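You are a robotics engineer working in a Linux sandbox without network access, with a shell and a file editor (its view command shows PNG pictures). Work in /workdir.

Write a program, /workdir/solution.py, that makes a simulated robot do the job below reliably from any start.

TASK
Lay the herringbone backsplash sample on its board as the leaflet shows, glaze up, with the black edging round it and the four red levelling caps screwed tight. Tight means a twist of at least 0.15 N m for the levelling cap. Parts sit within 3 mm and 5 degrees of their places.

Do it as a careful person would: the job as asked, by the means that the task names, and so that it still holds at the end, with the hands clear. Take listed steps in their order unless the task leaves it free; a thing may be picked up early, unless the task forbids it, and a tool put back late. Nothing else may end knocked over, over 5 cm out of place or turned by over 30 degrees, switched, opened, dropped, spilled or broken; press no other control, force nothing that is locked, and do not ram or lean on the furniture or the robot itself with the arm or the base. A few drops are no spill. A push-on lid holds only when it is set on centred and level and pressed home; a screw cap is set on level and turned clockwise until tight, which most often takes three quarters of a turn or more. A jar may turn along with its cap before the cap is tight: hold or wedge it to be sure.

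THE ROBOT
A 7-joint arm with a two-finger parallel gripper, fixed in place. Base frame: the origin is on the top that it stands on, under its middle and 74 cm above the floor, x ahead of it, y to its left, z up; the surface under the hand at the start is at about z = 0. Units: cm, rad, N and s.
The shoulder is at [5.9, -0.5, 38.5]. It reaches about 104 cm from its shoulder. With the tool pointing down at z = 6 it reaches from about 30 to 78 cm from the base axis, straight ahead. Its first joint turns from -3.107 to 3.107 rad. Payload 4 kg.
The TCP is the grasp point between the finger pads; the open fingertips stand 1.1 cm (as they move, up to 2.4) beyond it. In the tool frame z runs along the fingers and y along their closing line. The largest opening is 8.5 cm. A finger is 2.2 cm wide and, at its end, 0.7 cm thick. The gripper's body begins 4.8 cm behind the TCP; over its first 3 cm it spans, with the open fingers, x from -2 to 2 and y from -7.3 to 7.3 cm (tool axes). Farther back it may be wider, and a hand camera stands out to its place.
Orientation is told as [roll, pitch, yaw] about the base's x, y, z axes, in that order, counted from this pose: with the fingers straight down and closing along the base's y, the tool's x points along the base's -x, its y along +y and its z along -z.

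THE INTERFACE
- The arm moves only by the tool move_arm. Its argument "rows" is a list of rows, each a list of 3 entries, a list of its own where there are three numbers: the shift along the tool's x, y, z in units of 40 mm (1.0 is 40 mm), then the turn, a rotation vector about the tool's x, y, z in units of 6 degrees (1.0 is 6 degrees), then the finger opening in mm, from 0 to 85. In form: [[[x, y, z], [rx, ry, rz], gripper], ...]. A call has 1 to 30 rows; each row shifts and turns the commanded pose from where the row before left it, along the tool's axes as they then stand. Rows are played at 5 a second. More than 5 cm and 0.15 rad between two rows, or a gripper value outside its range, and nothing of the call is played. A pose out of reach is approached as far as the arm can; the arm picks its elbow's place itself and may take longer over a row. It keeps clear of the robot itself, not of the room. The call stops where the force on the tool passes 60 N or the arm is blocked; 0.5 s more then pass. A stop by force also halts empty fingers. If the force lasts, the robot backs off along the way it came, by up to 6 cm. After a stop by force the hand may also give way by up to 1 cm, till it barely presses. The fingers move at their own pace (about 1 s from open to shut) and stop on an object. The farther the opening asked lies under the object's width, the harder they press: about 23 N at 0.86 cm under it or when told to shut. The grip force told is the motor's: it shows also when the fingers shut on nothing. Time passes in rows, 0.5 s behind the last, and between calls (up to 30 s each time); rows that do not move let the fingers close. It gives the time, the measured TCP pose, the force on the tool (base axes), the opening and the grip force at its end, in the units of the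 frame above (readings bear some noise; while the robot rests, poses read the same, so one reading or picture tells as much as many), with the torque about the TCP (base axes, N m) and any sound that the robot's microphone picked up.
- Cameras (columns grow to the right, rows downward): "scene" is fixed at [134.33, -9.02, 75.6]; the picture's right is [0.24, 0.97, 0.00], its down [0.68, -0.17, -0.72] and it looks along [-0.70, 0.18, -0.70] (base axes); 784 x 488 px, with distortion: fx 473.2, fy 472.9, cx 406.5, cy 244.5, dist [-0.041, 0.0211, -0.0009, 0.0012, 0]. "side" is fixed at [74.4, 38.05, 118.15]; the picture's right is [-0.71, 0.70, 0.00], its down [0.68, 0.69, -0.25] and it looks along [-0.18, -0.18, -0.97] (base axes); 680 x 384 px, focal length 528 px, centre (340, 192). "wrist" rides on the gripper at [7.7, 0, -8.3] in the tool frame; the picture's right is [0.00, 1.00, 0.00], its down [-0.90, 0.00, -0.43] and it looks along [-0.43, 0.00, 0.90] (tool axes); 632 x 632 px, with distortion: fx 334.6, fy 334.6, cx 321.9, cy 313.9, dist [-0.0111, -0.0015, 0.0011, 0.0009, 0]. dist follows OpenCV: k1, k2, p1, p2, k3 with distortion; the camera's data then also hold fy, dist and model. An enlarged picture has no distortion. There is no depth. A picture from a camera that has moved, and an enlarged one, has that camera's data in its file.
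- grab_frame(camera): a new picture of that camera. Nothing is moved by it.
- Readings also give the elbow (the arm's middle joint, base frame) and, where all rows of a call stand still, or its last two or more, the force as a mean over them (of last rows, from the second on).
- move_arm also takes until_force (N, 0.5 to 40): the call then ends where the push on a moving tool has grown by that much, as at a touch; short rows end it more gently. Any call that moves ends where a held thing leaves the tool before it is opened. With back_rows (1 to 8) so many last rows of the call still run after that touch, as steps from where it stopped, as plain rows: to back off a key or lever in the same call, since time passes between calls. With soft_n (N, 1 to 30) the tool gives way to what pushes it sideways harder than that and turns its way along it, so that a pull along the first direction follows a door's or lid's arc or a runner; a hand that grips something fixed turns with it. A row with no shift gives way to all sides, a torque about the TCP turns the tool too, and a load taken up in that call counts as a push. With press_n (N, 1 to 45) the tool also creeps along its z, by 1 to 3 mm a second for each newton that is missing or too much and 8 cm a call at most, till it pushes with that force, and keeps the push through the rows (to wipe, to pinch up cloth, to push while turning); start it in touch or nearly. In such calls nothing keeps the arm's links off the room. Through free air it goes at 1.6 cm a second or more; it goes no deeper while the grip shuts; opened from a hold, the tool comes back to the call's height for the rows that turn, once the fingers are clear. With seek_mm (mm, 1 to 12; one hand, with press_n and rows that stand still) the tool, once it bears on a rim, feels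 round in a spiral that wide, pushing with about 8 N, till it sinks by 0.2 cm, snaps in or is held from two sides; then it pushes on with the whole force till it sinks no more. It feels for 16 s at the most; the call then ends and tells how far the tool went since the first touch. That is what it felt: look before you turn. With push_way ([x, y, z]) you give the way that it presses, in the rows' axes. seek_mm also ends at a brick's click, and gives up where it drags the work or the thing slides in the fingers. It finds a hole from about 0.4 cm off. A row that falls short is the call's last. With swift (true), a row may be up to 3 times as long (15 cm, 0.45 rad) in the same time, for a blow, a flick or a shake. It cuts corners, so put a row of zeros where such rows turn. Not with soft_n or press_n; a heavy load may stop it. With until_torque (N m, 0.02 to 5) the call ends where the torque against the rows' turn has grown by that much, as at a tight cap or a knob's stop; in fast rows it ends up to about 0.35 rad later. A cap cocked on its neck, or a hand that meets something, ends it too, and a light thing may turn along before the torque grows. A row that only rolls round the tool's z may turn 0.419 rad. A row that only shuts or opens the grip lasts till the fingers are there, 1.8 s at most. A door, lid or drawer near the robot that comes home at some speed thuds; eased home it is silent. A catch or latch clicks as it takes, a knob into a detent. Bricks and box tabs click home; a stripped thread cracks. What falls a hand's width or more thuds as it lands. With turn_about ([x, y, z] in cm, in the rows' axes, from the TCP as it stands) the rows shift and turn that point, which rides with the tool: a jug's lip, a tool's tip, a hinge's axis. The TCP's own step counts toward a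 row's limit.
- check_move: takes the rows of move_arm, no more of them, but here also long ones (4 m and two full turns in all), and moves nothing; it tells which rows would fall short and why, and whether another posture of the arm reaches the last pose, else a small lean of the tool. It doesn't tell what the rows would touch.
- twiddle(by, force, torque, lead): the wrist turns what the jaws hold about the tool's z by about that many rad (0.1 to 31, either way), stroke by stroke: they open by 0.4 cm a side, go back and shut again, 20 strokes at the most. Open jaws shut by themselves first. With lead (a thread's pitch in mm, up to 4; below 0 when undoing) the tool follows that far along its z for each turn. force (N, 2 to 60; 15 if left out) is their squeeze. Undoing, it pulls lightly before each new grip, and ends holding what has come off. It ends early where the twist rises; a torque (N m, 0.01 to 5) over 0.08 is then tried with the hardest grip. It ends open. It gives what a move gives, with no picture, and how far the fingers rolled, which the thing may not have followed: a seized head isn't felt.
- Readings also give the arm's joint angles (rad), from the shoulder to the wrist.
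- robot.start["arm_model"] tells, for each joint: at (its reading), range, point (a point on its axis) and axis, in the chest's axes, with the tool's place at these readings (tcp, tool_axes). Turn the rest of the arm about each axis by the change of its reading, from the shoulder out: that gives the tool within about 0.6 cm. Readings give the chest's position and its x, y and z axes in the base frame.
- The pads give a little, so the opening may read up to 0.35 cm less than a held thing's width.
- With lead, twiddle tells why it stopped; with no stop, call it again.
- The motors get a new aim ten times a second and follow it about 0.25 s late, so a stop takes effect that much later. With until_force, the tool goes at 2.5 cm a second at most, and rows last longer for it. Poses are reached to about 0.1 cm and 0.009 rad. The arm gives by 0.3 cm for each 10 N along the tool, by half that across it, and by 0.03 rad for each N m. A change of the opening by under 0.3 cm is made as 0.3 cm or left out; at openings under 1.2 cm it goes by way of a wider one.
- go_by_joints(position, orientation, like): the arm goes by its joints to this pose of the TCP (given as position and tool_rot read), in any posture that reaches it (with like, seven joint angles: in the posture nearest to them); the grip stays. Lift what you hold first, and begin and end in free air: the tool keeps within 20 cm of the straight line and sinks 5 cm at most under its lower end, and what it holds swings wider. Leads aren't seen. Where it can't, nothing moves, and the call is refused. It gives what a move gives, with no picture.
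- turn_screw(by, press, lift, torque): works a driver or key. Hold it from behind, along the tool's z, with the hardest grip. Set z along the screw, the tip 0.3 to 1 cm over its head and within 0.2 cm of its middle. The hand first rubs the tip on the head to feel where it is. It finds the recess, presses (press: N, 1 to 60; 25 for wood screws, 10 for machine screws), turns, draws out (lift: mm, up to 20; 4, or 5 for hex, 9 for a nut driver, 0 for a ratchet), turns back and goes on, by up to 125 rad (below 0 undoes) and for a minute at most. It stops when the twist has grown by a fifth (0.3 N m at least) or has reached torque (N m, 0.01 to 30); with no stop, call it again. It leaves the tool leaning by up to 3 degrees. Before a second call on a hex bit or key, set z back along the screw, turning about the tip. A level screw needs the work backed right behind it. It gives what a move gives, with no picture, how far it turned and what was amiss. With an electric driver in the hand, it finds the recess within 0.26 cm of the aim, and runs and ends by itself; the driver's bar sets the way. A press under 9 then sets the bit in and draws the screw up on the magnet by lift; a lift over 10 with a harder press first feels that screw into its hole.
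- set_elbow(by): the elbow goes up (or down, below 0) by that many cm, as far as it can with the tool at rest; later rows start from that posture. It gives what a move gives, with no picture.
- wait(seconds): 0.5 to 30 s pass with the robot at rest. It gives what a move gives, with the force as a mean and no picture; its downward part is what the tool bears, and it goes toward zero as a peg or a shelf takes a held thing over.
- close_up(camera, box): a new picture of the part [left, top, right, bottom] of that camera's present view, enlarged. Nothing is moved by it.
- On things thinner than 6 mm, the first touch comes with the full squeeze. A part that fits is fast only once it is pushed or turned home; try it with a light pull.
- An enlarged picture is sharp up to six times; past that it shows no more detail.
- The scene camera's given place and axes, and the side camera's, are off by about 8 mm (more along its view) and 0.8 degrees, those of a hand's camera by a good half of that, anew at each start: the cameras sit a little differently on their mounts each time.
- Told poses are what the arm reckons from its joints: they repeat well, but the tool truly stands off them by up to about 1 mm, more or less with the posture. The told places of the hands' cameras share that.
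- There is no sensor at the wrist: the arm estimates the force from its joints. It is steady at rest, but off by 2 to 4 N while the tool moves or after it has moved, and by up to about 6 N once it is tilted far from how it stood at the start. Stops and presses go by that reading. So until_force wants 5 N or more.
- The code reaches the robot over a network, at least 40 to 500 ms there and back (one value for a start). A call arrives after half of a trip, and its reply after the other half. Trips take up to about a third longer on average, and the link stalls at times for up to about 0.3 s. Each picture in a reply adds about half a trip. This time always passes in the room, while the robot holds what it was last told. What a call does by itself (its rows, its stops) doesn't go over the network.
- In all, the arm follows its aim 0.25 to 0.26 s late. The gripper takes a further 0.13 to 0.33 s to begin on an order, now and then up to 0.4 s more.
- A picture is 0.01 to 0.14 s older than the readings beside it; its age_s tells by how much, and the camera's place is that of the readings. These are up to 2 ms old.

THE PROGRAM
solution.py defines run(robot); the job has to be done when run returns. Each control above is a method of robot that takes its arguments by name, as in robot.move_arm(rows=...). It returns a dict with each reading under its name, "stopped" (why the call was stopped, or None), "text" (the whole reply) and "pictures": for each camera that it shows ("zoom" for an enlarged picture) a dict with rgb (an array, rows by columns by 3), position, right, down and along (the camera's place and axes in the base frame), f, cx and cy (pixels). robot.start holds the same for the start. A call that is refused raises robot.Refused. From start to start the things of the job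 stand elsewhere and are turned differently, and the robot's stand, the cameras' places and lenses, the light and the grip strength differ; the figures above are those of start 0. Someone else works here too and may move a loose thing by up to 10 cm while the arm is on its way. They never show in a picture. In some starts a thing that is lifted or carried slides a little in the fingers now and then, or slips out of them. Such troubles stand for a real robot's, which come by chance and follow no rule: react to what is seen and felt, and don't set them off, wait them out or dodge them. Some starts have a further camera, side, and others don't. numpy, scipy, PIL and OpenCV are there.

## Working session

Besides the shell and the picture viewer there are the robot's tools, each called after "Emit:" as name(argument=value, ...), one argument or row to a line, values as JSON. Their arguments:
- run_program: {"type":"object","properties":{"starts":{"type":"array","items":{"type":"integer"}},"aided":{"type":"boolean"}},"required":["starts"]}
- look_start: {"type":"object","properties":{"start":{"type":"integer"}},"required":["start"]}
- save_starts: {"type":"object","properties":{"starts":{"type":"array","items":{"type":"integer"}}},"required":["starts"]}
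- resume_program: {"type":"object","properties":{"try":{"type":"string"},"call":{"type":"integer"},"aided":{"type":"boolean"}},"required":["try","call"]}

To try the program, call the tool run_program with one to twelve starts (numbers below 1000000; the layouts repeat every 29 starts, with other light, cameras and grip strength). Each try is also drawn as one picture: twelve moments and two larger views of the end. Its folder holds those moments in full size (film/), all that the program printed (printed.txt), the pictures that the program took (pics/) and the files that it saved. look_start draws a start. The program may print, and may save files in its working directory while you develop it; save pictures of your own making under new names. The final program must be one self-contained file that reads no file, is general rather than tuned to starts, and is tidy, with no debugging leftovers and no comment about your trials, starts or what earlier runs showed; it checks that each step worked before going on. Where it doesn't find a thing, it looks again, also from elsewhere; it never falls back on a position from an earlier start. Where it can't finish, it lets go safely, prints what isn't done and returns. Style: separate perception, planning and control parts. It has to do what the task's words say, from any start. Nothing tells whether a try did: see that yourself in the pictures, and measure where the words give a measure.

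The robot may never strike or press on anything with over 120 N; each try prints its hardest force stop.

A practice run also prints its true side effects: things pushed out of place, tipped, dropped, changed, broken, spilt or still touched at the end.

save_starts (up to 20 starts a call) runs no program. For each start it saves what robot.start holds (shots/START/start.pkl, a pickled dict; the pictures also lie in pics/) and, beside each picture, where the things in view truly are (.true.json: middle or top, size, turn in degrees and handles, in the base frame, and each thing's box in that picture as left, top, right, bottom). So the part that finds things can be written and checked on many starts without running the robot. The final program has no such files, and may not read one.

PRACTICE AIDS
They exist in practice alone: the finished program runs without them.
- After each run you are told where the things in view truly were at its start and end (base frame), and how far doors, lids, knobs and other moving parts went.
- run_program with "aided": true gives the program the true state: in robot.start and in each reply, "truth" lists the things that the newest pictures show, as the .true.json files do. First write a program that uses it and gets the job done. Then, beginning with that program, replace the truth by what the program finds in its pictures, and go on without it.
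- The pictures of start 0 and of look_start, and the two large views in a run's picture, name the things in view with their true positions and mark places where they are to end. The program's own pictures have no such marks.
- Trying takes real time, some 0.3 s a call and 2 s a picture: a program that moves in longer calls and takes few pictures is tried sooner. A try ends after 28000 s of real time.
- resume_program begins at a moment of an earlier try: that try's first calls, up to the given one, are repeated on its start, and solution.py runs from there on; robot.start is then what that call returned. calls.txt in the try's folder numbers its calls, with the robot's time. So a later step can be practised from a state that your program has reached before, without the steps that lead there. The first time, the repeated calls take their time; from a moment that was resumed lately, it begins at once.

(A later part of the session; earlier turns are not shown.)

```bash
cd /workdir && cat src/a_kit.py && cat src/c_planning.py
```

```text
"""Lays the herringbone backsplash sample: twelve tiles, three edgings and four levelling caps.

Lengths are in cm, angles in rad, forces in N. The parts of this file, in order: the kit, perception,
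planning, control, and the job that ties them together.
"""
import copy
import itertools
from contextlib import suppress
from dataclasses import dataclass, field, replace

import cv2
import numpy as np
from scipy.optimize import least_squares, minimize
from scipy.sparse import csr_matrix
from scipy.sparse.csgraph import dijkstra
from scipy.spatial import cKDTree
from scipy.spatial.transform import Rotation

# ======================================================================================================
# The kit, the leaflet's steps and the hand's measures
# ======================================================================================================

UP = np.array([0.0, 0.0, 1.0])
QUARTER = np.pi / 2


@dataclass(frozen=True)
class Kind:
    """A sort of part. Its own x runs along its length; its origin is the middle of its underside."""
    name: str
    shape: str
    colour: str
    length: float
    width: float
    height: float
    grip_width: float
    grip_height: float  # of the fingertips above the underside

    @property
    def turns(self):
        """The turns about the vertical that leave it looking the same."""
        count = 12 if self.shape == "cap" else 4 if self.length == self.width else 2
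        return 2 * np.pi * np.arange(count) / count


WHITE = Kind("white tile", "tile", "white", 10.3, 4.9, 1.0, 4.9, 0.3)
GREEN = Kind("green tile", "tile", "green", 10.3, 4.9, 1.0, 4.9, 0.3)
WHITE_HALF = Kind("white half tile", "tile", "white", 4.9, 4.9, 1.0, 4.9, 0.3)
GREEN_HALF = Kind("green half tile", "tile", "green", 4.9, 4.9, 1.0, 4.9, 0.3)
LONG_EDGING = Kind("long edging", "edging", "black", 30.3, 1.4, 1.5, 1.4, 0.35)
SHORT_EDGING = Kind("short edging", "edging", "black", 21.5, 1.4, 1.5, 1.4, 0.35)
CAP = Kind("levelling cap", "cap", "red", 3.56, 3.56, 2.87, 2.6, 0.95)
TILES = (WHITE, GREEN, WHITE_HALF, GREEN_HALF)

GLAZE_FOOT = 0.36  # how far down a tile's sides the glaze reaches
EDGING_SHOULDER = 1.15  # the height at which the contour of its rounded top shows
EDGING_PROFILE = ((0.7, 0), (0.7, 1.0), (0.495, 1.354), (0, 1.5), (-0.495, 1.354), (-0.7, 1.0), (-0.7, 0))
# The rolls with which an edging lies on one of its faces, counted the way round that is easier to undo.
EDGING_ROLLS = np.radians([0, 90, -90, 120, -120, 196.4, -196.4])
CAP_FLANGE = 0.5
CAP_LEAD_MM = 1.5
CAP_TIGHT = 0.15  # N m

# The board's frame has its origin in the middle of the tiled field, and y toward the long edging.
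PITCH = 5.4
BED = 1.6
TILE_TOP = BED + 1.0
RIM_TOP = 2.2
RIM_WIDTH = 0.9
RIM_INSIDE = np.array([15.21, 11.56])  # half sizes
RIM_MIDDLE = np.array([0.0, 0.95])
SPACER_HEIGHT = 1.9  # of a spacer's middle; its top is level with the rim's
SPACER_RADIUS = 0.9
STUD_TOP, STUD_RADIUS = 4.2, 0.25
STUDS = np.array([[-1.5, 1], [1.5, 1], [-1.5, -1], [1.5, -1]]) * PITCH


@dataclass(frozen=True)
class Place:
    """Where a part belongs, in the board's frame."""
    kind: Kind
    x: float
    y: float
    angle: float = 0.0

    def __str__(self):
        return f"{self.kind.name} at ({self.x:.1f}, {self.y:.1f}) on the board"


def cell(kind, column, row):
    """A tile's place; columns count from the left, rows from the long edging. White tiles lie across."""
    return Place(kind, (column - 2) * PITCH, (1.5 - row) * PITCH, QUARTER if kind is WHITE else 0.0)


LEAFLET_STEPS = (
    (cell(WHITE, 0, 1.5), cell(WHITE, 3, 2.5), cell(WHITE_HALF, 2, 3)),
    (cell(WHITE, 1, 0.5), cell(WHITE, 4, 1.5), cell(WHITE_HALF, 2, 0)),
    (cell(GREEN, 0.5, 3), cell(GREEN, 1.5, 2), cell(GREEN_HALF, 4, 3)),
    (cell(GREEN, 2.5, 1), cell(GREEN, 3.5, 0), cell(GREEN_HALF, 0, 0)),
    (Place(LONG_EDGING, 0, 11.75), Place(SHORT_EDGING, -14.45, 0.22, QUARTER),
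     Place(SHORT_EDGING, 14.45, 0.22, QUARTER)),
    tuple(Place(CAP, x, y) for x, y in STUDS),
)
PLACES = tuple(itertools.chain(*LEAFLET_STEPS))


def spacer_places():
    """A spacer sits on each cell edge that no tile spans, save along the side without edging."""
    spanned = [(p.x, p.y) for p in PLACES if p.kind in (WHITE, GREEN)]
    edges = [((c - 2.5) * PITCH, (1.5 - r) * PITCH) for r in range(4) for c in range(6)]
    edges += [((c - 2) * PITCH, (2 - r) * PITCH) for r in range(4) for c in range(5)]
    return np.array([(*e, SPACER_HEIGHT) for e in edges if not any(np.allclose(e, s) for s in spanned)])


SPACERS = spacer_places()

# The leaflet is an A3 sheet that leans back on a stand. Its print, from the middle of its lower edge:
# middle across and up, width, height, darkness.
SHEET_WIDTH, SHEET_HEIGHT, SHEET_LEAN, STAND_DEPTH = 42.0, 29.7, np.radians(30), 19.0
SHEET_PRINT = ((-0.3, 28.3, 38.5, 1.5, 0.5), (-15.1, 21.3, 7.4, 5.2, 0.65), (-5.1, 21.4, 7.4, 5.2, 0.2),
               (5.1, 21.4, 7.4, 5.2, 0.2), (15.1, 21.4, 7.4, 5.2, 0.35), (-15.1, 12.6, 7.4, 5.2, 0.4),
               (-5.1, 12.6, 7.4, 5.2, 0.45), (5.1, 12.6, 7.4, 5.2, 0.45), (-10.1, 4.6, 9.2, 6.4, 0.75),
               (10.1, 4.5, 9.0, 6.9, 0.75))

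WIDEST = 8.5
FINGER_WIDTH, FINGER_THICKNESS = 2.2, 0.7


def fingertip(opening):
    """How far the fingertips stand beyond the TCP; their links swing on an arc as they open."""
    return np.sqrt(5.715 ** 2 - (opening / 2 - 0.55) ** 2) - 3.295


def wrap(angle):
    return (angle + np.pi) % (2 * np.pi) - np.pi


def direction(angle):
    return np.array([np.cos(angle), np.sin(angle), 0.0])


def box_corners(xs, ys, zs):
    return np.array(list(itertools.product(xs, ys, zs)), float)


@dataclass(frozen=True, eq=False)
class Frame:
    """A rigid pose: its axes as columns, and its origin."""
    axes: np.ndarray
    origin: np.ndarray

    @staticmethod
    def level(x, y, z=0.0, angle=0.0):
        c, s = np.cos(angle), np.sin(angle)
        return Frame(np.array([[c, -s, 0], [s, c, 0], [0, 0, 1.0]]), np.array([x, y, z], float))

    @property
    def angle(self):
        return float(np.arctan2(-self.axes[0, 1], self.axes[1, 1]))

    @property
    def lean(self):
        return float(np.arccos(np.clip(self.axes[2, 2], -1, 1)))

    def __call__(self, points):
        return np.asarray(points, float) @ self.axes.T + self.origin

    def __mul__(self, other):
        return Frame(self.axes @ other.axes, self(other.origin))

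    def local(self, points):
        return (np.asarray(points, float) - self.origin) @ self.axes

    def inverse(self):
        return Frame(self.axes.T, -self.origin @ self.axes)

    def nudged(self, change):
        """Shifted along, then turned about, its own axes: x, y, z and a rotation vector."""
        return self * Frame(Rotation.from_rotvec(change[3:]).as_matrix(), np.array(change[:3], float))


@dataclass(eq=False)
class Part:
    """A part where it was last seen."""
    kind: Kind
    frame: Frame
    score: float = 1.0  # how sure the sighting is; 0 once a view has not shown it there
    astray: bool = False  # it fell or missed its place, so it may lean or lie on other things
    failures: int = 0  # of attempts to move it
    roll: float = 0.0  # of an edging about its length, which its frame leaves out; None if it is not known

    @property
    def is_toppled(self):
        return self.frame.lean > 0.1 if self.kind is CAP else self.roll != 0

    @property
    def is_upturned(self):
        return self.kind is CAP and self.frame.lean > 2.4

    @property
    def grip_width(self):
        """An upturned cap is taken by its flange, a rolled edging askew."""
        return CAP.width if self.is_upturned else self.kind.grip_width + 0.3 * (self.roll != 0)


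def place_frame(board, place):
    return board * Frame.level(place.x, place.y, TILE_TOP if place.kind is CAP else BED, place.angle)


def part_corners(kind, margin=0.0):
    x, y = kind.length / 2 + margin, kind.width / 2 + margin
    return box_corners((-x, x), (-y, y), (0, kind.height))


def heights(kind, frame):
    """Of the corners of the box round a part."""
    return frame(part_corners(kind))[:, 2]


def rectangle_distance(frame, length, width, points):
    """Signed distance in plan from a rectangle about the frame's origin; below 0 inside."""
    excess = np.abs(frame.local(points)[..., :2]) - (length / 2, width / 2)
    return np.linalg.norm(np.maximum(excess, 0), axis=-1) + np.minimum(excess.max(axis=-1), 0)


def board_distance(board, points):
    return rectangle_distance(board * Frame.level(*RIM_MIDDLE), *2 * (RIM_INSIDE + RIM_WIDTH), points)


def part_distance(part, points):
    if part.kind is CAP:
        return np.linalg.norm((points - part.frame(UP * CAP.height / 2))[..., :2], axis=-1) - CAP.width / 2
    return rectangle_distance(part.frame, part.kind.length, part.kind.width, points)


def cap_solids():
    """Points round a cap's flange, and round its body."""
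    ring = np.array([direction(angle) for angle in np.linspace(0, 2 * np.pi, 20, endpoint=False)])
    return [np.vstack([ring * diameter / 2 + UP * z for z in ends])
            for diameter, ends in ((CAP.width, (0, CAP_FLANGE)), (CAP.grip_width, (CAP_FLANGE, CAP.height)))]


def edging_section(roll):
    """Points round an edging's section, at x = 0, as it lies with that roll."""
    points = Rotation.from_rotvec([roll, 0, 0]).apply([(0, y, z) for y, z in EDGING_PROFILE])
    return points - [0, (points[:, 1].min() + points[:, 1].max()) / 2, points[:, 2].min()]


def stand_corners(leaflet):
    """The leaflet's frame has its origin under the sheet's lower edge, and x toward the reader."""
    section = ((0, 0), (-SHEET_HEIGHT * np.sin(SHEET_LEAN), SHEET_HEIGHT * np.cos(SHEET_LEAN) + 0.2),
               (-STAND_DEPTH, 0))
    return leaflet([(x, y, z) for y in (-SHEET_WIDTH / 2, SHEET_WIDTH / 2) for x, z in section])


# ======================================================================================================
# Planning
# ======================================================================================================

FINGERS_DOWN = np.diag([1.0, -1.0, -1.0])
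CLEARANCE = 1.2  # kept between the arm and tall things
LEAST_CLEARANCE = 0.9  # where there is no other way; patches that may be mere marks on the table count as this
CLUTTER_HEIGHT = 13.0
SLIDING_OPENING = 1.6
RELEASE_HEIGHT = TILE_TOP + 0.08  # of the fingertips over the board: just above the tiles next door
SKEW, ROLL_BACK = 0.35, 1.05  # the hand's roll as it takes a rolled edging, and how far it then turns the other way
GENTLE_PITCHES = (0.0, 0.1, -0.1)
STEEP_PITCHES = (0.0, 0.1, -0.1, 0.25, -0.25, 0.4, -0.4, 0.55, 0.7, 0.82)


def hand_axes(angles):
    """Tool axes for heading, pitch and roll. The camera is toward the heading; pitch points the fingers that way."""
    return Rotation.from_euler("ZYX", np.asarray(angles) * [1, -1, 1]).as_matrix() @ FINGERS_DOWN


def hand_pose(point, heading, pitch=0.0, roll=0.0):
    return Frame(hand_axes((heading, pitch, roll)), np.array(point, float))


def coordinates(pose):
    """x, y, z, heading, pitch and roll, with the heading counted so that it stays within the wrist's range."""
    heading, pitch, roll = Rotation.from_matrix(pose.axes @ FINGERS_DOWN).as_euler("ZYX")
    outward = np.arctan2(pose.origin[1], pose.origin[0])
    return np.array([*pose.origin, outward + wrap(heading - outward), -pitch, roll])


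def between(start, end, stride, turn):
    """Coordinates on the straight way between two others, no more than a stride and a turn apart."""
    change = end - start
    count = max(np.linalg.norm(change[:3]) / stride, np.linalg.norm(change[3:]) / turn, 1)
    return np.linspace(start, end, int(np.ceil(count)) + 1)


def raised(pose, by):
    return Frame(pose.axes, pose.origin + by * UP)


def finger_points(opening, behind=(0.0,)):
    """Points on the fingers' inner and outer faces in the tool's frame, that far behind their tips."""
    sides = np.outer((-1, 1), (opening / 2, opening / 2 + FINGER_THICKNESS)).ravel()
    return box_corners(np.linspace(-1, 1, 5) * FINGER_WIDTH / 2, sides, fingertip(opening) - np.array(behind))


def lowest_finger(pose, opening):
    return pose(finger_points(opening))[:, 2].min()


def hand_balls(opening):
    """Balls (x, y, z, radius) in the tool's frame that wrap the hand and the wrist."""
    half, tip = opening / 2, fingertip(opening)
    balls = [(0, 0, -9, 4.2), (0, 0, -13.5, 4.5), (0, 0, -18, 4.8), (0, 0, -22.5, 4.8), (0, 0, -27, 5.0),
             (-3.8, 0, -10, 2.0), (4.5, 0, -10, 2.5)]
    for side in (-1, 1):
        balls += [(0, side * (half + 0.3), tip - 1.0, 1.2), (0, side * (half + 0.6), tip - 3.0, 1.3),
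                  (0, side * (half + 1.2), tip - 5.0, 1.9), (0, side * (3.9 + half / 3), -6.5, 2.2),
                  (7.7, side * 0.9, -9.2, 2.5), (6.0, side * 2.6, -15.5, 2.6)]
    return np.array(balls)


def prism_distance(one, other):
    """The distance from a solid, given the signed distances from its section and from its extent."""
    return np.hypot(np.maximum(one, 0), np.maximum(other, 0)) + np.minimum(np.maximum(one, other), 0)


def leaflet_distance(leaflet, points):
    """The distance from the sheet, from the foot that it stands on and from the strut between them."""
    x, y, z = np.moveaxis(leaflet.local(points), -1, 0)
    out, up = x * np.cos(SHEET_LEAN) + z * np.sin(SHEET_LEAN), z * np.cos(SHEET_LEAN) - x * np.sin(SHEET_LEAN)
    sheet = prism_distance(np.abs(out) - 0.3, up - SHEET_HEIGHT - 0.2)
    foot = prism_distance(np.abs(x + STAND_DEPTH / 2) - STAND_DEPTH / 2, z - 0.3)
    strut = np.maximum.reduce([out, up - SHEET_HEIGHT, -x - STAND_DEPTH])
    return np.minimum(prism_distance(np.minimum(sheet, foot), np.abs(y) - SHEET_WIDTH / 2),
                      prism_distance(strut, np.abs(y) - 12))


class Linkage:
    """The arm as upper arm, forearm and hand, with the elbow up."""

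    def __init__(self, start):
        model = start["arm_model"]
        chest = Frame(np.array(start["chest axes"], float).T, np.array(start["chest position"], float))
        points, axes = chest([*model["point"], model["tcp"]]), np.array(model["axis"]) @ chest.axes.T
        self.shoulder = np.array([*points[0, :2], points[1, 2]])
        self.upper, self.fore, self.hand = (abs((points[i + 2] - points[i]) @ axes[i + 1]) for i in (1, 3, 5))
        self.most_bend = model["range"][3][1] - 0.08

    def solve(self, origins, fingers):
        """Azimuth, the upper arm's lean, the elbow's bend, and where the elbow and the wrist are."""
        wrist = origins - self.hand * fingers
        reach = wrist - self.shoulder
        span, azimuth = np.linalg.norm(reach, axis=1), np.arctan2(reach[:, 1], reach[:, 0])
        bend = np.arccos(np.clip((span ** 2 - self.upper ** 2 - self.fore ** 2) / (2 * self.upper * self.fore), -1, 1))
        lean = np.arccos(reach[:, 2] / span) - np.arctan2(self.fore * np.sin(bend),
                                                          self.upper + self.fore * np.cos(bend))
        upward = np.column_stack([np.sin(lean) * np.cos(azimuth), np.sin(lean) * np.sin(azimuth), np.cos(lean)])
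< truncated lines 356-634 >
...            yield costs[index] + 3 * (1.4 - room), ways[index], part.grip_width + room

    def laying(self, part, place):
        """The best move that takes the part straight to its place, or None."""
        scene, moves = self.scene, []
        if part.is_toppled:
            return None
        bias = 0.04 * away_from_studs(place) + 0.1 * away_from_rim(place)
        target = place_frame(scene.board * Frame.level(*bias), place)
        studs = scene.board(np.column_stack([STUDS, np.zeros(4)]))
        pitches = (0.0,) if part.kind is CAP else GENTLE_PITCHES
        for cost, hold, opening in itertools.islice(self.grips(part, pitches), 24):
            options = [Move(part, hold, opening, target * Frame.level(0, 0, 0, turn), cost, place)
                       for turn in part.kind.turns]
            poses = [release_pose(move, squared(hold)) for move in options]
            for move, pose, strain in zip(options, poses, self.strain(poses, WIDEST if part.kind is CAP else opening)):
                fingers = pose(finger_points(part.grip_width + 0.4))
                if np.isfinite(strain) and np.linalg.norm((fingers[:, None] - studs)[..., :2], axis=-1).min() > 0.85:
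                    moves.append(replace(move, cost=cost + strain))
        return min(moves, key=lambda move: move.cost, default=None)

    def is_handy(self, part, frame):
        """Whether the part could be gripped from straight above, with reach to spare, if it lay there."""
        if not 27 < np.linalg.norm((frame.origin - self.linkage.shoulder)[:2]) < 70.5:
            return False
        poses = [frame * hold for cost, hold in holds(part.kind, (0.0,)) if cost == 0]
        strains = self.strain(poses, WIDEST)
        return any(strain < 4 and self.finger_room(pose, part) >= 1.0 for pose, strain in zip(poses, strains))

    def obstacles(self, part, margin):
        """A lookup of what lies at points round the part: one bit for each loose part, the top bit for the rest."""
        scene, scale, half = self.scene, 4, 200
        steps = np.arange(-half, half + 1) / scale
        points = box_corners(steps, steps, (0,)).reshape(len(steps), -1, 3) + part.frame.origin * [1, 1, 0]
        fixed = np.minimum.reduce([board_distance(scene.board, points), leaflet_distance(scene.leaflet, points) - 0.7,
                                   scene.table.room(points)])
        bits = (fixed < margin).astype(np.int64) << 62
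        for index, other in enumerate(scene.loose[:62]):
            if other is not part:
                bits |= (part_distance(other, points) < margin).astype(np.int64) << index

        def lookup(places):
            """For x, y and angle of the part along the last axis, the bits of all that it would touch."""
            x, y = np.meshgrid(np.linspace(-0.5, 0.5, int(part.kind.length / 1.3) + 2) * part.kind.length,
                               np.linspace(-0.5, 0.5, 4) * part.kind.width)
            spots = (places[..., :1] + 1j * places[..., 1:2] - complex(*part.frame.origin[:2])
                     + (x + 1j * y).ravel() * np.exp(1j * places[..., 2:])) * scale
            rows, columns = (np.clip(np.rint(v).astype(int) + half, 0, 2 * half) for v in (spots.real, spots.imag))
            return np.bitwise_or.reduce(bits[rows, columns], axis=-1)
        return lookup

    def places_round(self, part, radius, spacing, turns):
        """x, y and angle for the part at places within easy reach, and what it costs to bring it there."""
        steps = np.arange(-radius, radius + 0.1, spacing)
        change = box_corners(steps, steps, turns)
        places = change + [*part.frame.origin[:2], part.frame.angle]
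        span = np.linalg.norm(places[:, :2] - self.linkage.shoulder[:2], axis=1)
        cost = np.hypot(change[:, 0], change[:, 1]) + 8 * np.abs(change[:, 2])
        order = [i for i in np.argsort(cost) if 27 < span[i] < 70.5]
        return places[order], cost[order]

    def slides(self, part):
        """(move, the parts in its way) for straight slides that make a tile handy, those least hindered first."""
        ends, costs = self.places_round(part, 33, 1.5, np.radians([0, -15, 15, -30, 30, -50, 50, -70, 70]))
        start, lookup = np.array([*part.frame.origin[:2], part.frame.angle]), self.obstacles(part, 0.4)
        met = self.obstacles(part, 1.5)(ends)
        for share in np.linspace(0.06, 1, 16):
            met |= lookup(start + share * (ends - start))
        costs = costs + [np.inf if bits >> 62 else 100 * bin(bits).count("1") for bits in met]
        for index in np.argsort(costs)[:min(np.isfinite(costs).sum(), 300)]:
            blockers = [other for bit, other in enumerate(self.scene.loose[:62]) if met[index] >> bit & 1]
            others = [other for other in self.scene.loose if other not in blockers]
            unhindered = Planner(self.linkage, replace(self.scene, loose=others))
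            goal = Frame.level(*ends[index, :2], 0, ends[index, 2])
            track = unhindered.is_handy(part, goal) and unhindered.track(part, goal)
            if track:
                hold = part.frame.inverse() * track[0]
                yield Move(part, hold, SLIDING_OPENING, goal, 20 + costs[index], track=track), blockers

    def track(self, part, goal):
        """Poses for fingers that press on a tile, if need be near its end, and take it to the goal; or None."""
        turn, stretch = wrap(goal.angle - part.frame.angle), (part.kind.length - part.kind.width) / 2
        outward = np.arctan2(part.frame.origin[1], part.frame.origin[0] - self.linkage.shoulder[0])
        near_end = -np.sign(part.frame.axes[:, 0] @ direction(outward)) * (stretch + 0.8)
        pitches = np.array([*STEEP_PITCHES[3:], 0.95])
        for along, swing in itertools.product((0, near_end), (0, -0.25, 0.25, -0.5, 0.5, -0.8, 0.8, -1.3, 1.3)):
            ends = np.array([[*frame([along, 0, part.kind.height]), outward + swing + turned]
                             for frame, turned in ((part.frame, 0), (goal, turn))])
            usable = [pitches[np.isfinite(self.strain([pressing_pose(end[:3], end[3], pitch, SLIDING_OPENING)
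                                                       for pitch in pitches], SLIDING_OPENING, 4))] for end in ends]
            pairs = sorted((pair for pair in itertools.product(*usable) if pair[0] * pair[1] > 0),
                           key=lambda pair: abs(pair[0]) + 2 * abs(pair[0] - pair[1]))
            for pair in pairs[:4]:
                poses = [pressing_pose(row[:3], *row[3:], SLIDING_OPENING)
                         for row in np.linspace(*np.column_stack([ends, pair]), 13)]
                if (np.isfinite(self.strain(poses, SLIDING_OPENING, 4).max())
                        and all(self.body_is_clear(pose, part, SLIDING_OPENING) for pose in poses)):
                    return poses
        return None

    def shifting(self, part, keep_clear=None):
        """A move that sets the part down on a free spot where it is handy, or None."""
        grips = list(itertools.islice(self.grips(part, STEEP_PITCHES), 4))
        if not grips:
            return None
        spots, costs = self.places_round(part, 42, 2.0, np.radians(np.arange(-90, 91, 30)))
        free = self.obstacles(part, 3.5 if part.is_toppled else 2.0)(spots) == 0
        leans = [landing_lean(part, hold) for _, hold, _ in grips]
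        for spot, cost in zip(spots[free], costs[free]):
            level = Frame.level(*spot[:2], 0, spot[2])
            if keep_clear is not None and part_distance(Part(part.kind, level), keep_clear).min() < 7:
                continue
            strains = self.strain([level * lean * hold for lean, (_, hold, _) in zip(leans, grips)], WIDEST)
            for lean, (effort, hold, opening), strain in zip(leans, grips, strains):
                if strain < 25 and self.finger_room(level * lean * hold, part) >= 1.0 and self.is_handy(part, level):
                    return Move(part, hold, opening, level * lean, 50 + effort + cost)
        return None

    def fetching(self, part, depth=2):
        """A move that brings a part nearer to being handy: of that part, or of one in its way; or None."""
        slidable = part.kind.shape == "tile" and not part.astray
        slide, blockers = next(self.slides(part), (None, ())) if slidable else (None, ())
        if slide and not blockers:
            return slide
        move = self.shifting(part)
        if move or not depth:
            return move
        way = np.linspace(part.frame.origin, slide.goal.origin, 12) if slide else part.frame.origin[None]
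        beside = [p for p in self.scene.loose
                  if p is not part and part_distance(p, part.frame(part_corners(part.kind))).min() < 3]
        for other in sorted(blockers or beside, key=lambda p: np.linalg.norm(p.frame.origin)):
            move = self.shifting(other, way) or self.fetching(other, depth - 1)
            if move:
                return replace(move, cost=move.cost + 100)
        return None

    def nudging(self, part, place):
        """A move for a tile that has just missed its cell, or None."""
        target = place_frame(self.scene.board, place)
        miss = target.inverse() * part.frame
        if (part.kind.shape == "tile" and np.linalg.norm(miss.origin[:2]) < 2.0 and miss.origin[2] < 1.3
                and np.abs(wrap(miss.angle + part.kind.turns)).min() < 0.3):
            return Move(part, None, 0.0, target, 0.0, place, nudges=tile_nudges(part.frame, target))
        return None

    def next_move(self, place):
        """The next thing to do so that a part comes to the place, or None. Strays are dealt with first."""
        movable = [part for part in self.scene.loose if part.failures < 4]
        strays = [part for part in movable if part.astray]
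        for parts in (strays, movable):
            suited = [part for part in parts if part.kind is place.kind]
            for plan, chosen in ((lambda part: self.nudging(part, place), suited),
                                 (lambda part: self.laying(part, place), suited),
                                 (self.fetching, strays if parts is strays else suited)):
                moves = [move for move in map(plan, chosen) if move]
                if moves:
                    return min(moves, key=lambda move: move.cost + 15 * (move.part.failures + (not move.part.score)))
        return None

    def touching(self, point, angle, opening, near):
        """A pose, as like `near` as may be, with the fingertips on a point and square to that angle; or None."""
        options = box_corners(angle + QUARTER * np.arange(4), (0, 0.1, -0.1, 0.25), (0,))[:, :2]
        poses = [pressing_pose(point, heading, pitch, opening) for heading, pitch in options]
        costs = 8 * np.abs(wrap(options[:, 0] - coordinates(near)[3])) + 150 * np.abs(options[:, 1])
        costs += self.strain(poses, opening)
        return poses[np.argmin(costs)] if np.isfinite(costs).any() else None

    def viewpoint(self, point, distance, near, mount):
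        """A pose, as like `near` as may be, from which the wrist camera sees the point above the fingers."""
        heading, pitch = coordinates(near)[3:5]
        options = box_corners((0, -0.5, 0.5, -1, 1, -1.6, 1.6, -2.4, 2.4), (0, 0.2, -0.2, 0.45, -0.45, 0.7),
                              (1, 1.4, 2))
        poses, costs = [], []
        for (turn, lean, stretch), rise in itertools.product(options, (0.14, 0.4)):
            pose = hand_pose(np.zeros(3), heading + turn, np.clip(pitch + lean, -0.45, 0.85))
            sight = mount(distance * stretch * np.array([0, -np.sin(rise), np.cos(rise)]))
            poses.append(Frame(pose.axes, point - pose(sight)))
            costs.append(6 * abs(turn) + 8 * abs(lean) + 8 * (stretch - 1) + 4 * rise)
        costs = costs + self.strain(poses, WIDEST, 0)
        for index in np.argsort(costs)[:np.isfinite(costs).sum()]:
            line = np.linspace(poses[index](mount.origin), point, 30)[:-3]
            if (lowest_finger(poses[index], 0) > self.scene.travel_height()
                    and leaflet_distance(self.scene.leaflet, line).min() > 2):
                return poses[index]
        return None

    def route(self, start, goal, opening, load=None):
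        """Poses to pass on a free way to the goal, as low and as short as may be; or None."""
        first, last = coordinates(start), coordinates(goal)
        roomy = min(CLEARANCE, *self.clearance([first, last], opening, load))
        for needed, count in ((roomy, 600), (roomy, 2000), (min(roomy, LEAST_CLEARANCE), 2000)):
            def is_free(a, b):
                return self.clearance(between(a, b, 1.5, 0.1), opening, load).min() > needed - 0.05

            if is_free(first, last):
                return [goal]
            stops = self.roadmap_way(first, last, count, needed, opening, load)
            way, at = [], 0
            while stops and at < len(stops) - 1:
                at = max(i for i in range(at + 1, len(stops)) if i == at + 1 or is_free(stops[at], stops[i]))
                way.append(hand_pose(stops[at][:3], *stops[at][3:]))
            if way:
                return way
        return None

    def roadmap_way(self, first, last, count, needed, opening, load):
        """The shortest free chain through coordinates that are strewn round the straight way; or None."""
        random = np.random.default_rng(count)
        shares = np.clip(random.uniform(-0.2, 1.2, (count, 2)), 0, 1)
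        nodes = first + shares[:, [0, 0, 0, 1, 0, 0]] * (last - first)
        nodes[:, :2] += random.normal(size=(count, 2)) * random.choice([3, 8, 16], (count, 1))
        nodes[:, 3] += random.normal(size=count) * random.choice([0, 0.6], count)
        leans = random.choice([0, 0, 0, 0.25, -0.25], count)
        nodes[:, 4] += leans
        nodes[:, 2] += random.choice([0, 0, 0, 0, 9, 19, 29], count) + np.abs(leans) * (load[0].length if load else 4)
        nodes = np.vstack([first, last, nodes[self.clearance(nodes, opening, load) > needed]])
        scaled = nodes * [1, 1, 1, 10, 20, 20]
        lengths, near = (found[:, 1:] for found in cKDTree(scaled).query(scaled, min(13, len(nodes))))
        rows = np.linspace(nodes[:, None], nodes[near], 10)[1:-1].reshape(-1, 6)
        gaps = np.concatenate([self.clearance(chunk, opening, load) for chunk in np.array_split(rows, 8)])
        one, slot = np.nonzero(gaps.reshape(8, *near.shape).min(axis=0) > needed - 0.05)
        heights = nodes[one, 2] + nodes[near[one, slot], 2]
        costs = lengths[one, slot] * (heights if load else 1) + 1e-6
        graph = csr_matrix((costs, (one, near[one, slot])), shape=(len(nodes),) * 2)
        onward, chain = dijkstra(graph, directed=False, indices=1, return_predecessors=True)[1], [0]
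        while chain[-1] not in (1, -9999):
            chain.append(onward[chain[-1]])
        return list(nodes[chain]) if chain[-1] == 1 else None
```

```bash
cd /workdir && sed -n 98,385p src/c_planning.py
```

```text
        lean = np.arccos(reach[:, 2] / span) - np.arctan2(self.fore * np.sin(bend),
                                                          self.upper + self.fore * np.cos(bend))
        upward = np.column_stack([np.sin(lean) * np.cos(azimuth), np.sin(lean) * np.sin(azimuth), np.cos(lean)])
        return azimuth, lean, bend, self.shoulder + self.upper * upward, wrist

    def posture(self, pose):
        """Joint angles near to those for a pose that is upright or leans along its heading."""
        azimuth, lean, bend, _, _ = (value[0] for value in self.solve(pose.origin[None], pose.axes[None, :, 2]))
        fingers = np.arctan2(pose.axes[:, 2] @ direction(azimuth), pose.axes[2, 2]) % (2 * np.pi)
        turn = wrap(coordinates(pose)[3] - azimuth)
        return [float(angle) for angle in (azimuth, lean, 0, bend, 0, fingers - lean - bend, turn)]

    def links(self, rows, fingers):
        """Whether each row of coordinates is in easy reach, and points along the arm for it."""
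        azimuth, _, bend, elbow, wrist = self.solve(rows[:, :3], fingers)
        wrist_bend = np.arccos(np.clip(((wrist - elbow) * fingers).sum(axis=1) / self.fore, -1, 1))
        easy = ((bend > 0.33) & (bend < self.most_bend) & (wrist_bend < 1.9)
                & (np.abs(rows[:, 3] - azimuth) < 2.45) & (np.abs(azimuth) < 1.8))
        points = [elbow + share * (wrist - elbow) for share in np.linspace(0, 1, 8)]
        points += [elbow + share * (self.shoulder - elbow) for share in np.linspace(0.1, 0.6, 6)]
        return easy, np.stack(points, axis=1)


def top_of(part):
    return heights(part.kind, part.frame).max()


@dataclass
class Scene:
    """What is known of the work: `laid` holds the part that lies in each finished place."""
    board: Frame
    leaflet: Frame
    table: Table = None
    loose: list = field(default_factory=list)
    laid: dict = field(default_factory=dict)

    def move_board(self, board):
        change, self.board = board * self.board.inverse(), board
        for part in self.laid.values():
            part.frame = change * part.frame

    def wanted(self, kind):
        return sum(place.kind is kind and place not in self.laid for place in PLACES)

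    def lacks(self, kind):
        """Whether fewer parts of the kind are known for sure than are wanted."""
        return self.wanted(kind) > sum(part.kind is kind and part.score > 0 and not part.failures
                                       for part in self.loose)

    def is_on_stud(self, part):
        gaps = np.linalg.norm(self.board.local(part.frame.origin)[:2] - STUDS, axis=1)
        return part.kind is CAP and part.frame.lean < 0.4 and gaps.min() < 0.9

    def low_distance(self, points, but=None):
        """The distance from the board with its rim, spacers and studs, and from the parts."""
        z, outside = points[..., 2], board_distance(self.board, points)
        rim = np.maximum(outside, -outside - RIM_WIDTH)
        gaps = [prism_distance(outside, z - BED), prism_distance(rim, z - RIM_TOP)]
        for middles, radius, top in ((STUDS, STUD_RADIUS, STUD_TOP), (SPACERS[:, :2], SPACER_RADIUS, RIM_TOP)):
            nearest = np.linalg.norm(self.board.local(points)[..., None, :2] - middles, axis=-1).min(axis=-1)
            gaps.append(prism_distance(nearest - radius, z - top))
        gaps += [prism_distance(part_distance(part, points), z - top_of(part))
                 for part in (*self.loose, *self.laid.values()) if part is not but]
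        return np.min(gaps, axis=0)

    def travel_height(self):
        """How high the underside of a carried part has to be."""
        return max([STUD_TOP, *map(top_of, (*self.loose, *self.laid.values()))]) + 0.9

    def above(self, pose, part):
        """The tool's pose at a part, raised as far as that part has to be for travel."""
        return raised(pose, self.travel_height() - heights(part.kind, part.frame).min())


@dataclass
class Move:
    """A part is to be carried to `goal`; or slid there along `track`, or by `nudges`, with the fingers on its top."""
    part: Part
    hold: Frame  # the tool in the part's frame
    opening: float
    goal: Frame
    cost: float
    place: Place = None
    track: list = None
    nudges: list = None

    @property
    def first_pose(self):
        return self.part.frame * self.hold


def holds(kind, pitches, astray=False):
    """(cost, the tool in the part's frame) for the ways of gripping a part across its width.

    A part that has gone astray may have to be taken farther from its middle, or with a smaller bite.
    """
    offsets = (0,) if kind is CAP else (0, -0.7, 0.7) if kind.length == kind.width else (0, -1, 1, -2.1, 2.1)
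    if astray and kind is not CAP:
        offsets += (-0.3 * kind.length, 0.3 * kind.length)
    leans = [(pitch, 0.0) for pitch in pitches]
    if kind.shape == "edging":
        leans += [(0.0, roll) for roll in (-0.08, 0.08, -0.16, 0.16)]
    lifts = (0, 0.2, 0.4) if astray else (0,)
    for turn, offset, (pitch, roll), lift in itertools.product(kind.turns, offsets, leans, lifts):
        pose = hand_pose(direction(turn) * (offset + np.sin(pitch) * FINGER_WIDTH / 2), turn, pitch, roll)
        pose = pose.nudged([0, 0, -fingertip(kind.grip_width), 0, 0, 0])
        height = kind.grip_height - min(abs(pitch), 0.1) * 1.2 + lift
        yield 1.5 * abs(offset) + 40 * abs(pitch) + 60 * abs(roll) + 20 * lift, raised(
            pose, height - lowest_finger(pose, kind.grip_width))


def cap_righting_holds(cap):
    """(cost, hold) for gripping a toppled cap, whose axis leans toward its x, from the side of its top."""
    for slant, (heading, sign) in itertools.product((0.0, 0.2, 0.4, 0.6, 0.8), ((np.pi, -1), (0.0, 1))):
        across = cap.frame.lean - slant  # between the fingers and the cap's axis
        if cap.is_upturned:
            tip = np.array([np.sin(across), 0, CAP_FLANGE / 2 - np.cos(across)])
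        else:
            across = np.clip(across, 0, QUARTER)
            tip = np.array([0.5 * np.sin(across), 0, 0.8 + np.sin(across) * FINGER_WIDTH / 2])
        if sign * slant < 0.65:
            yield 5 * abs(slant - 0.6), hand_pose(tip, heading, sign * across).nudged(
                [0, 0, -fingertip(cap.grip_width), 0, 0, 0])


def edging_righting_holds(edging):
    """(cost, hold) for gripping a rolled edging askew, so that the hand has room to roll it back."""
    skew = SKEW * np.sign(edging.roll)
    for (heading, sign), offset in itertools.product(((0, 1), (np.pi, -1)), (0, -1.5, 1.5, -3, 3)):
        yield abs(offset), hand_pose((offset, 0, 0.78), heading, 0, sign * skew).nudged(
            [0, 0, -fingertip(edging.grip_width), 0, 0, 0])


def ways_to_hold(part, pitches):
    """(cost, hold) for the part as it lies."""
    if part.kind is CAP and part.is_toppled:
        return list(cap_righting_holds(part))
    usual = list(holds(part.kind, pitches, part.astray))
    return [*edging_righting_holds(part), *((cost + 50, hold) for cost, hold in usual)] if part.roll else usual


def is_askew(hold):
    return abs(hold.axes[2, 1]) > 0.8 * SKEW


def feels_rolled(part, hold, width):
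    """Whether an edging that was thought upright is as wide between the fingers as only a rolled one is."""
    return part.kind.shape == "edging" and not part.is_toppled and width > part.kind.width + 0.05 + abs(hold.axes[2, 1])


def pressing_pose(point, heading, pitch, opening):
    """The tool with the lowest edge of its fingertips on a point."""
    edge = [-np.sign(pitch) * FINGER_WIDTH / 2, 0, fingertip(opening)]
    return hand_pose(point - hand_axes((heading, pitch, 0)) @ edge, heading, pitch)


def squared(hold):
    """The hold once the closing pads have rolled the part square to them; in a skew grip friction prevents that."""
    roll = 0.0 if is_askew(hold) else np.arcsin(hold.axes[2, 1])
    return hold.nudged([0, 0, fingertip(0), roll, 0, 0]).nudged([0, 0, -fingertip(0), 0, 0, 0])


def landing_lean(part, hold):
    """How a shifted part is set down: level, or if it is toppled so that it falls onto its next face."""
    if is_askew(hold):
        edge = Frame.level(0, np.sign(part.roll) * part.kind.width / 2)
        return edge.nudged([0, 0, 0, -np.sign(part.roll) * ROLL_BACK, 0, 0]) * edge.inverse()
    if part.kind is not CAP or not part.is_toppled:
        return Frame.level(0, 0)
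    lean = np.clip(np.arccos(-hold.axes[2, 2]) - 0.6, 0, 2.1 if part.is_upturned else 0.55)
    frame = Frame.level(0, 0).nudged([0, 0, 0, 0, lean, 0])
    return raised(frame, -frame(np.vstack(cap_solids()))[:, 2].min())


def release_pose(move, hold):
    """Where the tool lets go of a part that it holds in that way."""
    pose = move.goal * hold
    if move.place is None or move.part.kind is CAP:
        return pose
    return raised(pose, max(RELEASE_HEIGHT - lowest_finger(pose, move.part.grip_width), 0))


def away_from_studs(place):
    """The direction, in the board's frame, that takes a part off the studs beside its place, not under it."""
    frame, push = Frame.level(place.x, place.y, 0, place.angle), np.zeros(3)
    half = np.array([place.kind.length, place.kind.width, 0]) / 2
    for stud in frame.local(np.column_stack([STUDS, np.zeros(4)])):
        gap = np.clip(stud, -half, half) - stud
        if 0 < np.linalg.norm(gap) < 0.6:
            push += frame.axes @ gap / np.linalg.norm(gap)
    return np.clip(push, -1, 1)


def away_from_rim(place):
    """The direction, in the board's frame, from the rim's square edge toward the spacers' slopes."""
    corners = Frame.level(place.x - RIM_MIDDLE[0], place.y - RIM_MIDDLE[1], 0, place.angle)(part_corners(place.kind))
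    near = np.abs(corners[:, :2]) > RIM_INSIDE - 0.2
    return np.array([*-np.sign((np.sign(corners[:, :2]) * near).sum(axis=0)), 0])


def towards(board, frame):
    """The direction across a part that points to the middle of the board."""
    return frame.axes[:, 1] * np.sign(frame.local(board.origin)[1])


def tile_nudges(frame, target):
    """Small steps that take a tile from where it lies to its cell, and then once round it."""
    turn = min((wrap(target.angle + QUARTER * count - frame.angle) for count in range(4)), key=abs)
    start, end = np.array([*frame.origin[:2], frame.angle]), np.array([*target.origin[:2], frame.angle + turn])
    count = max(np.linalg.norm(end[:2] - start[:2]) / 0.4, abs(turn) / 0.06)
    way = [Frame.level(x, y, 0, angle) for x, y, angle in np.linspace(start, end, int(count) + 2)]
    ring = ((0.2, 0.2), (-0.2, 0.2), (-0.2, -0.2), (0.2, -0.2), (0, 0))
    way += [way[-1] * Frame.level(x, y) for x, y in ring]
    return [after * before.inverse() for before, after in zip(way, way[1:])]


def edging_nudges(onward, inward):
    """Small steps that take an edging off the rim and then, in a zigzag, along its slot."""
    steps = [0.2 * inward] + [0.35 * onward + 0.25 * sign * inward for sign in (0, -1, 1, -1, 1, 0, 0, 0)]
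    return [Frame.level(*step) for step in steps]


class Planner:
    """Chooses grips, ways and viewpoints that the arm can reach without touching anything."""

    def __init__(self, linkage, scene):
        self.linkage, self.scene = linkage, scene

    def clearance(self, rows, opening, load=None):
        """How far the arm and a held (kind, frame in the tool's) stay from tall things; -9 out of reach."""
        rows = np.atleast_2d(rows)
        axes, balls = hand_axes(rows[:, 3:]), hand_balls(opening)
        if load:
            kind, frame = load
            stretch, radius = (kind.length - kind.width) / 2, 0.6 * kind.width
            middles = frame([(x, 0, kind.height / 2) for x in np.linspace(-stretch, stretch, 15)])
            balls = np.vstack([balls, np.column_stack([middles, np.full(15, radius)])])
        easy, links = self.linkage.links(rows, axes[:, :, 2])
        centres = rows[:, None, :3] + np.einsum("nij,bj->nbi", axes, balls[:, :3])
        gaps = [leaflet_distance(self.scene.leaflet, centres) - balls[:, 3],
                leaflet_distance(self.scene.leaflet, links) - 5.5,
                np.linalg.norm(centres[..., :2] - self.linkage.shoulder[:2], axis=-1) - 7.5 - balls[:, 3]]
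        if self.scene.table:
            clutter = prism_distance(self.scene.table.clutter_distance(centres), centres[..., 2] - CLUTTER_HEIGHT)
            gaps.append(np.maximum(clutter - balls[:, 3] + CLEARANCE, LEAST_CLEARANCE + 0.01))
        return np.where(easy, np.concatenate(gaps, axis=1).min(axis=1), -9.0)

    def strain(self, poses, opening, lift=6.0):
        """What it costs to work at each pose and to rise from it; infinite where that can't be done."""
        rows = np.array([coordinates(pose) for pose in poses])
        gap = np.minimum(self.clearance(rows, opening), self.clearance(rows + [0, 0, lift, 0, 0, 0], opening))
        twist = np.abs(rows[:, 3] - np.arctan2(rows[:, 1], rows[:, 0]))
        cost = twist + 6 * np.maximum(twist - 1.7, 0) + np.maximum(4 - gap, 0) + 25 * (gap < CLEARANCE)
        return np.where(gap >= LEAST_CLEARANCE, cost, np.inf)

    def body_is_clear(self, pose, part, opening):
        """Whether the hand behind its fingers stays off the table, the board and the other parts."""
        body = hand_balls(opening)
        body = body[body[:, 2] < -2]
        centres = pose(body[:, :3])
        return (np.minimum(self.scene.low_distance(centres, part), centres[:, 2]) - body[:, 3]).min() > 0.2

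    def finger_room(self, pose, part):
        """The room beside the fingers as they hold the part; none if the hand's body meets something low."""
        if not self.body_is_clear(pose, part, part.grip_width):
            return 0.0
        for room in (1.4, 1.0, 0.7, 0.5):
            fingers = np.vstack([finger_points(part.grip_width + 2 * out, (0, 0.8, 1.6, 2.4, 3.2))
                                 for out in (0, room / 2, room)])
            if self.scene.low_distance(pose(fingers), part).min() > 0:
                return room
        return 0.0

    def grips(self, part, pitches):
        """(cost, hold, opening) for the grips that suit the part where it lies, the best first."""
        costs, ways = zip(*ways_to_hold(part, pitches))
        costs = costs + 5 * part.failures * np.random.default_rng(part.failures).random(len(costs))
        costs += self.strain([part.frame * hold for hold in ways], part.grip_width + 1.4)
        for index in np.argsort(costs)[:np.isfinite(costs).sum()]:
            room = self.finger_room(part.frame * ways[index], part)
            if room:
                yield costs[index] + 3 * (1.4 - room), ways[index], part.grip_width + room

    def laying(self, part, place):
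        """The best move that takes the part straight to its place, or None."""
        scene, moves = self.scene, []
        if part.is_toppled:
            return None
```

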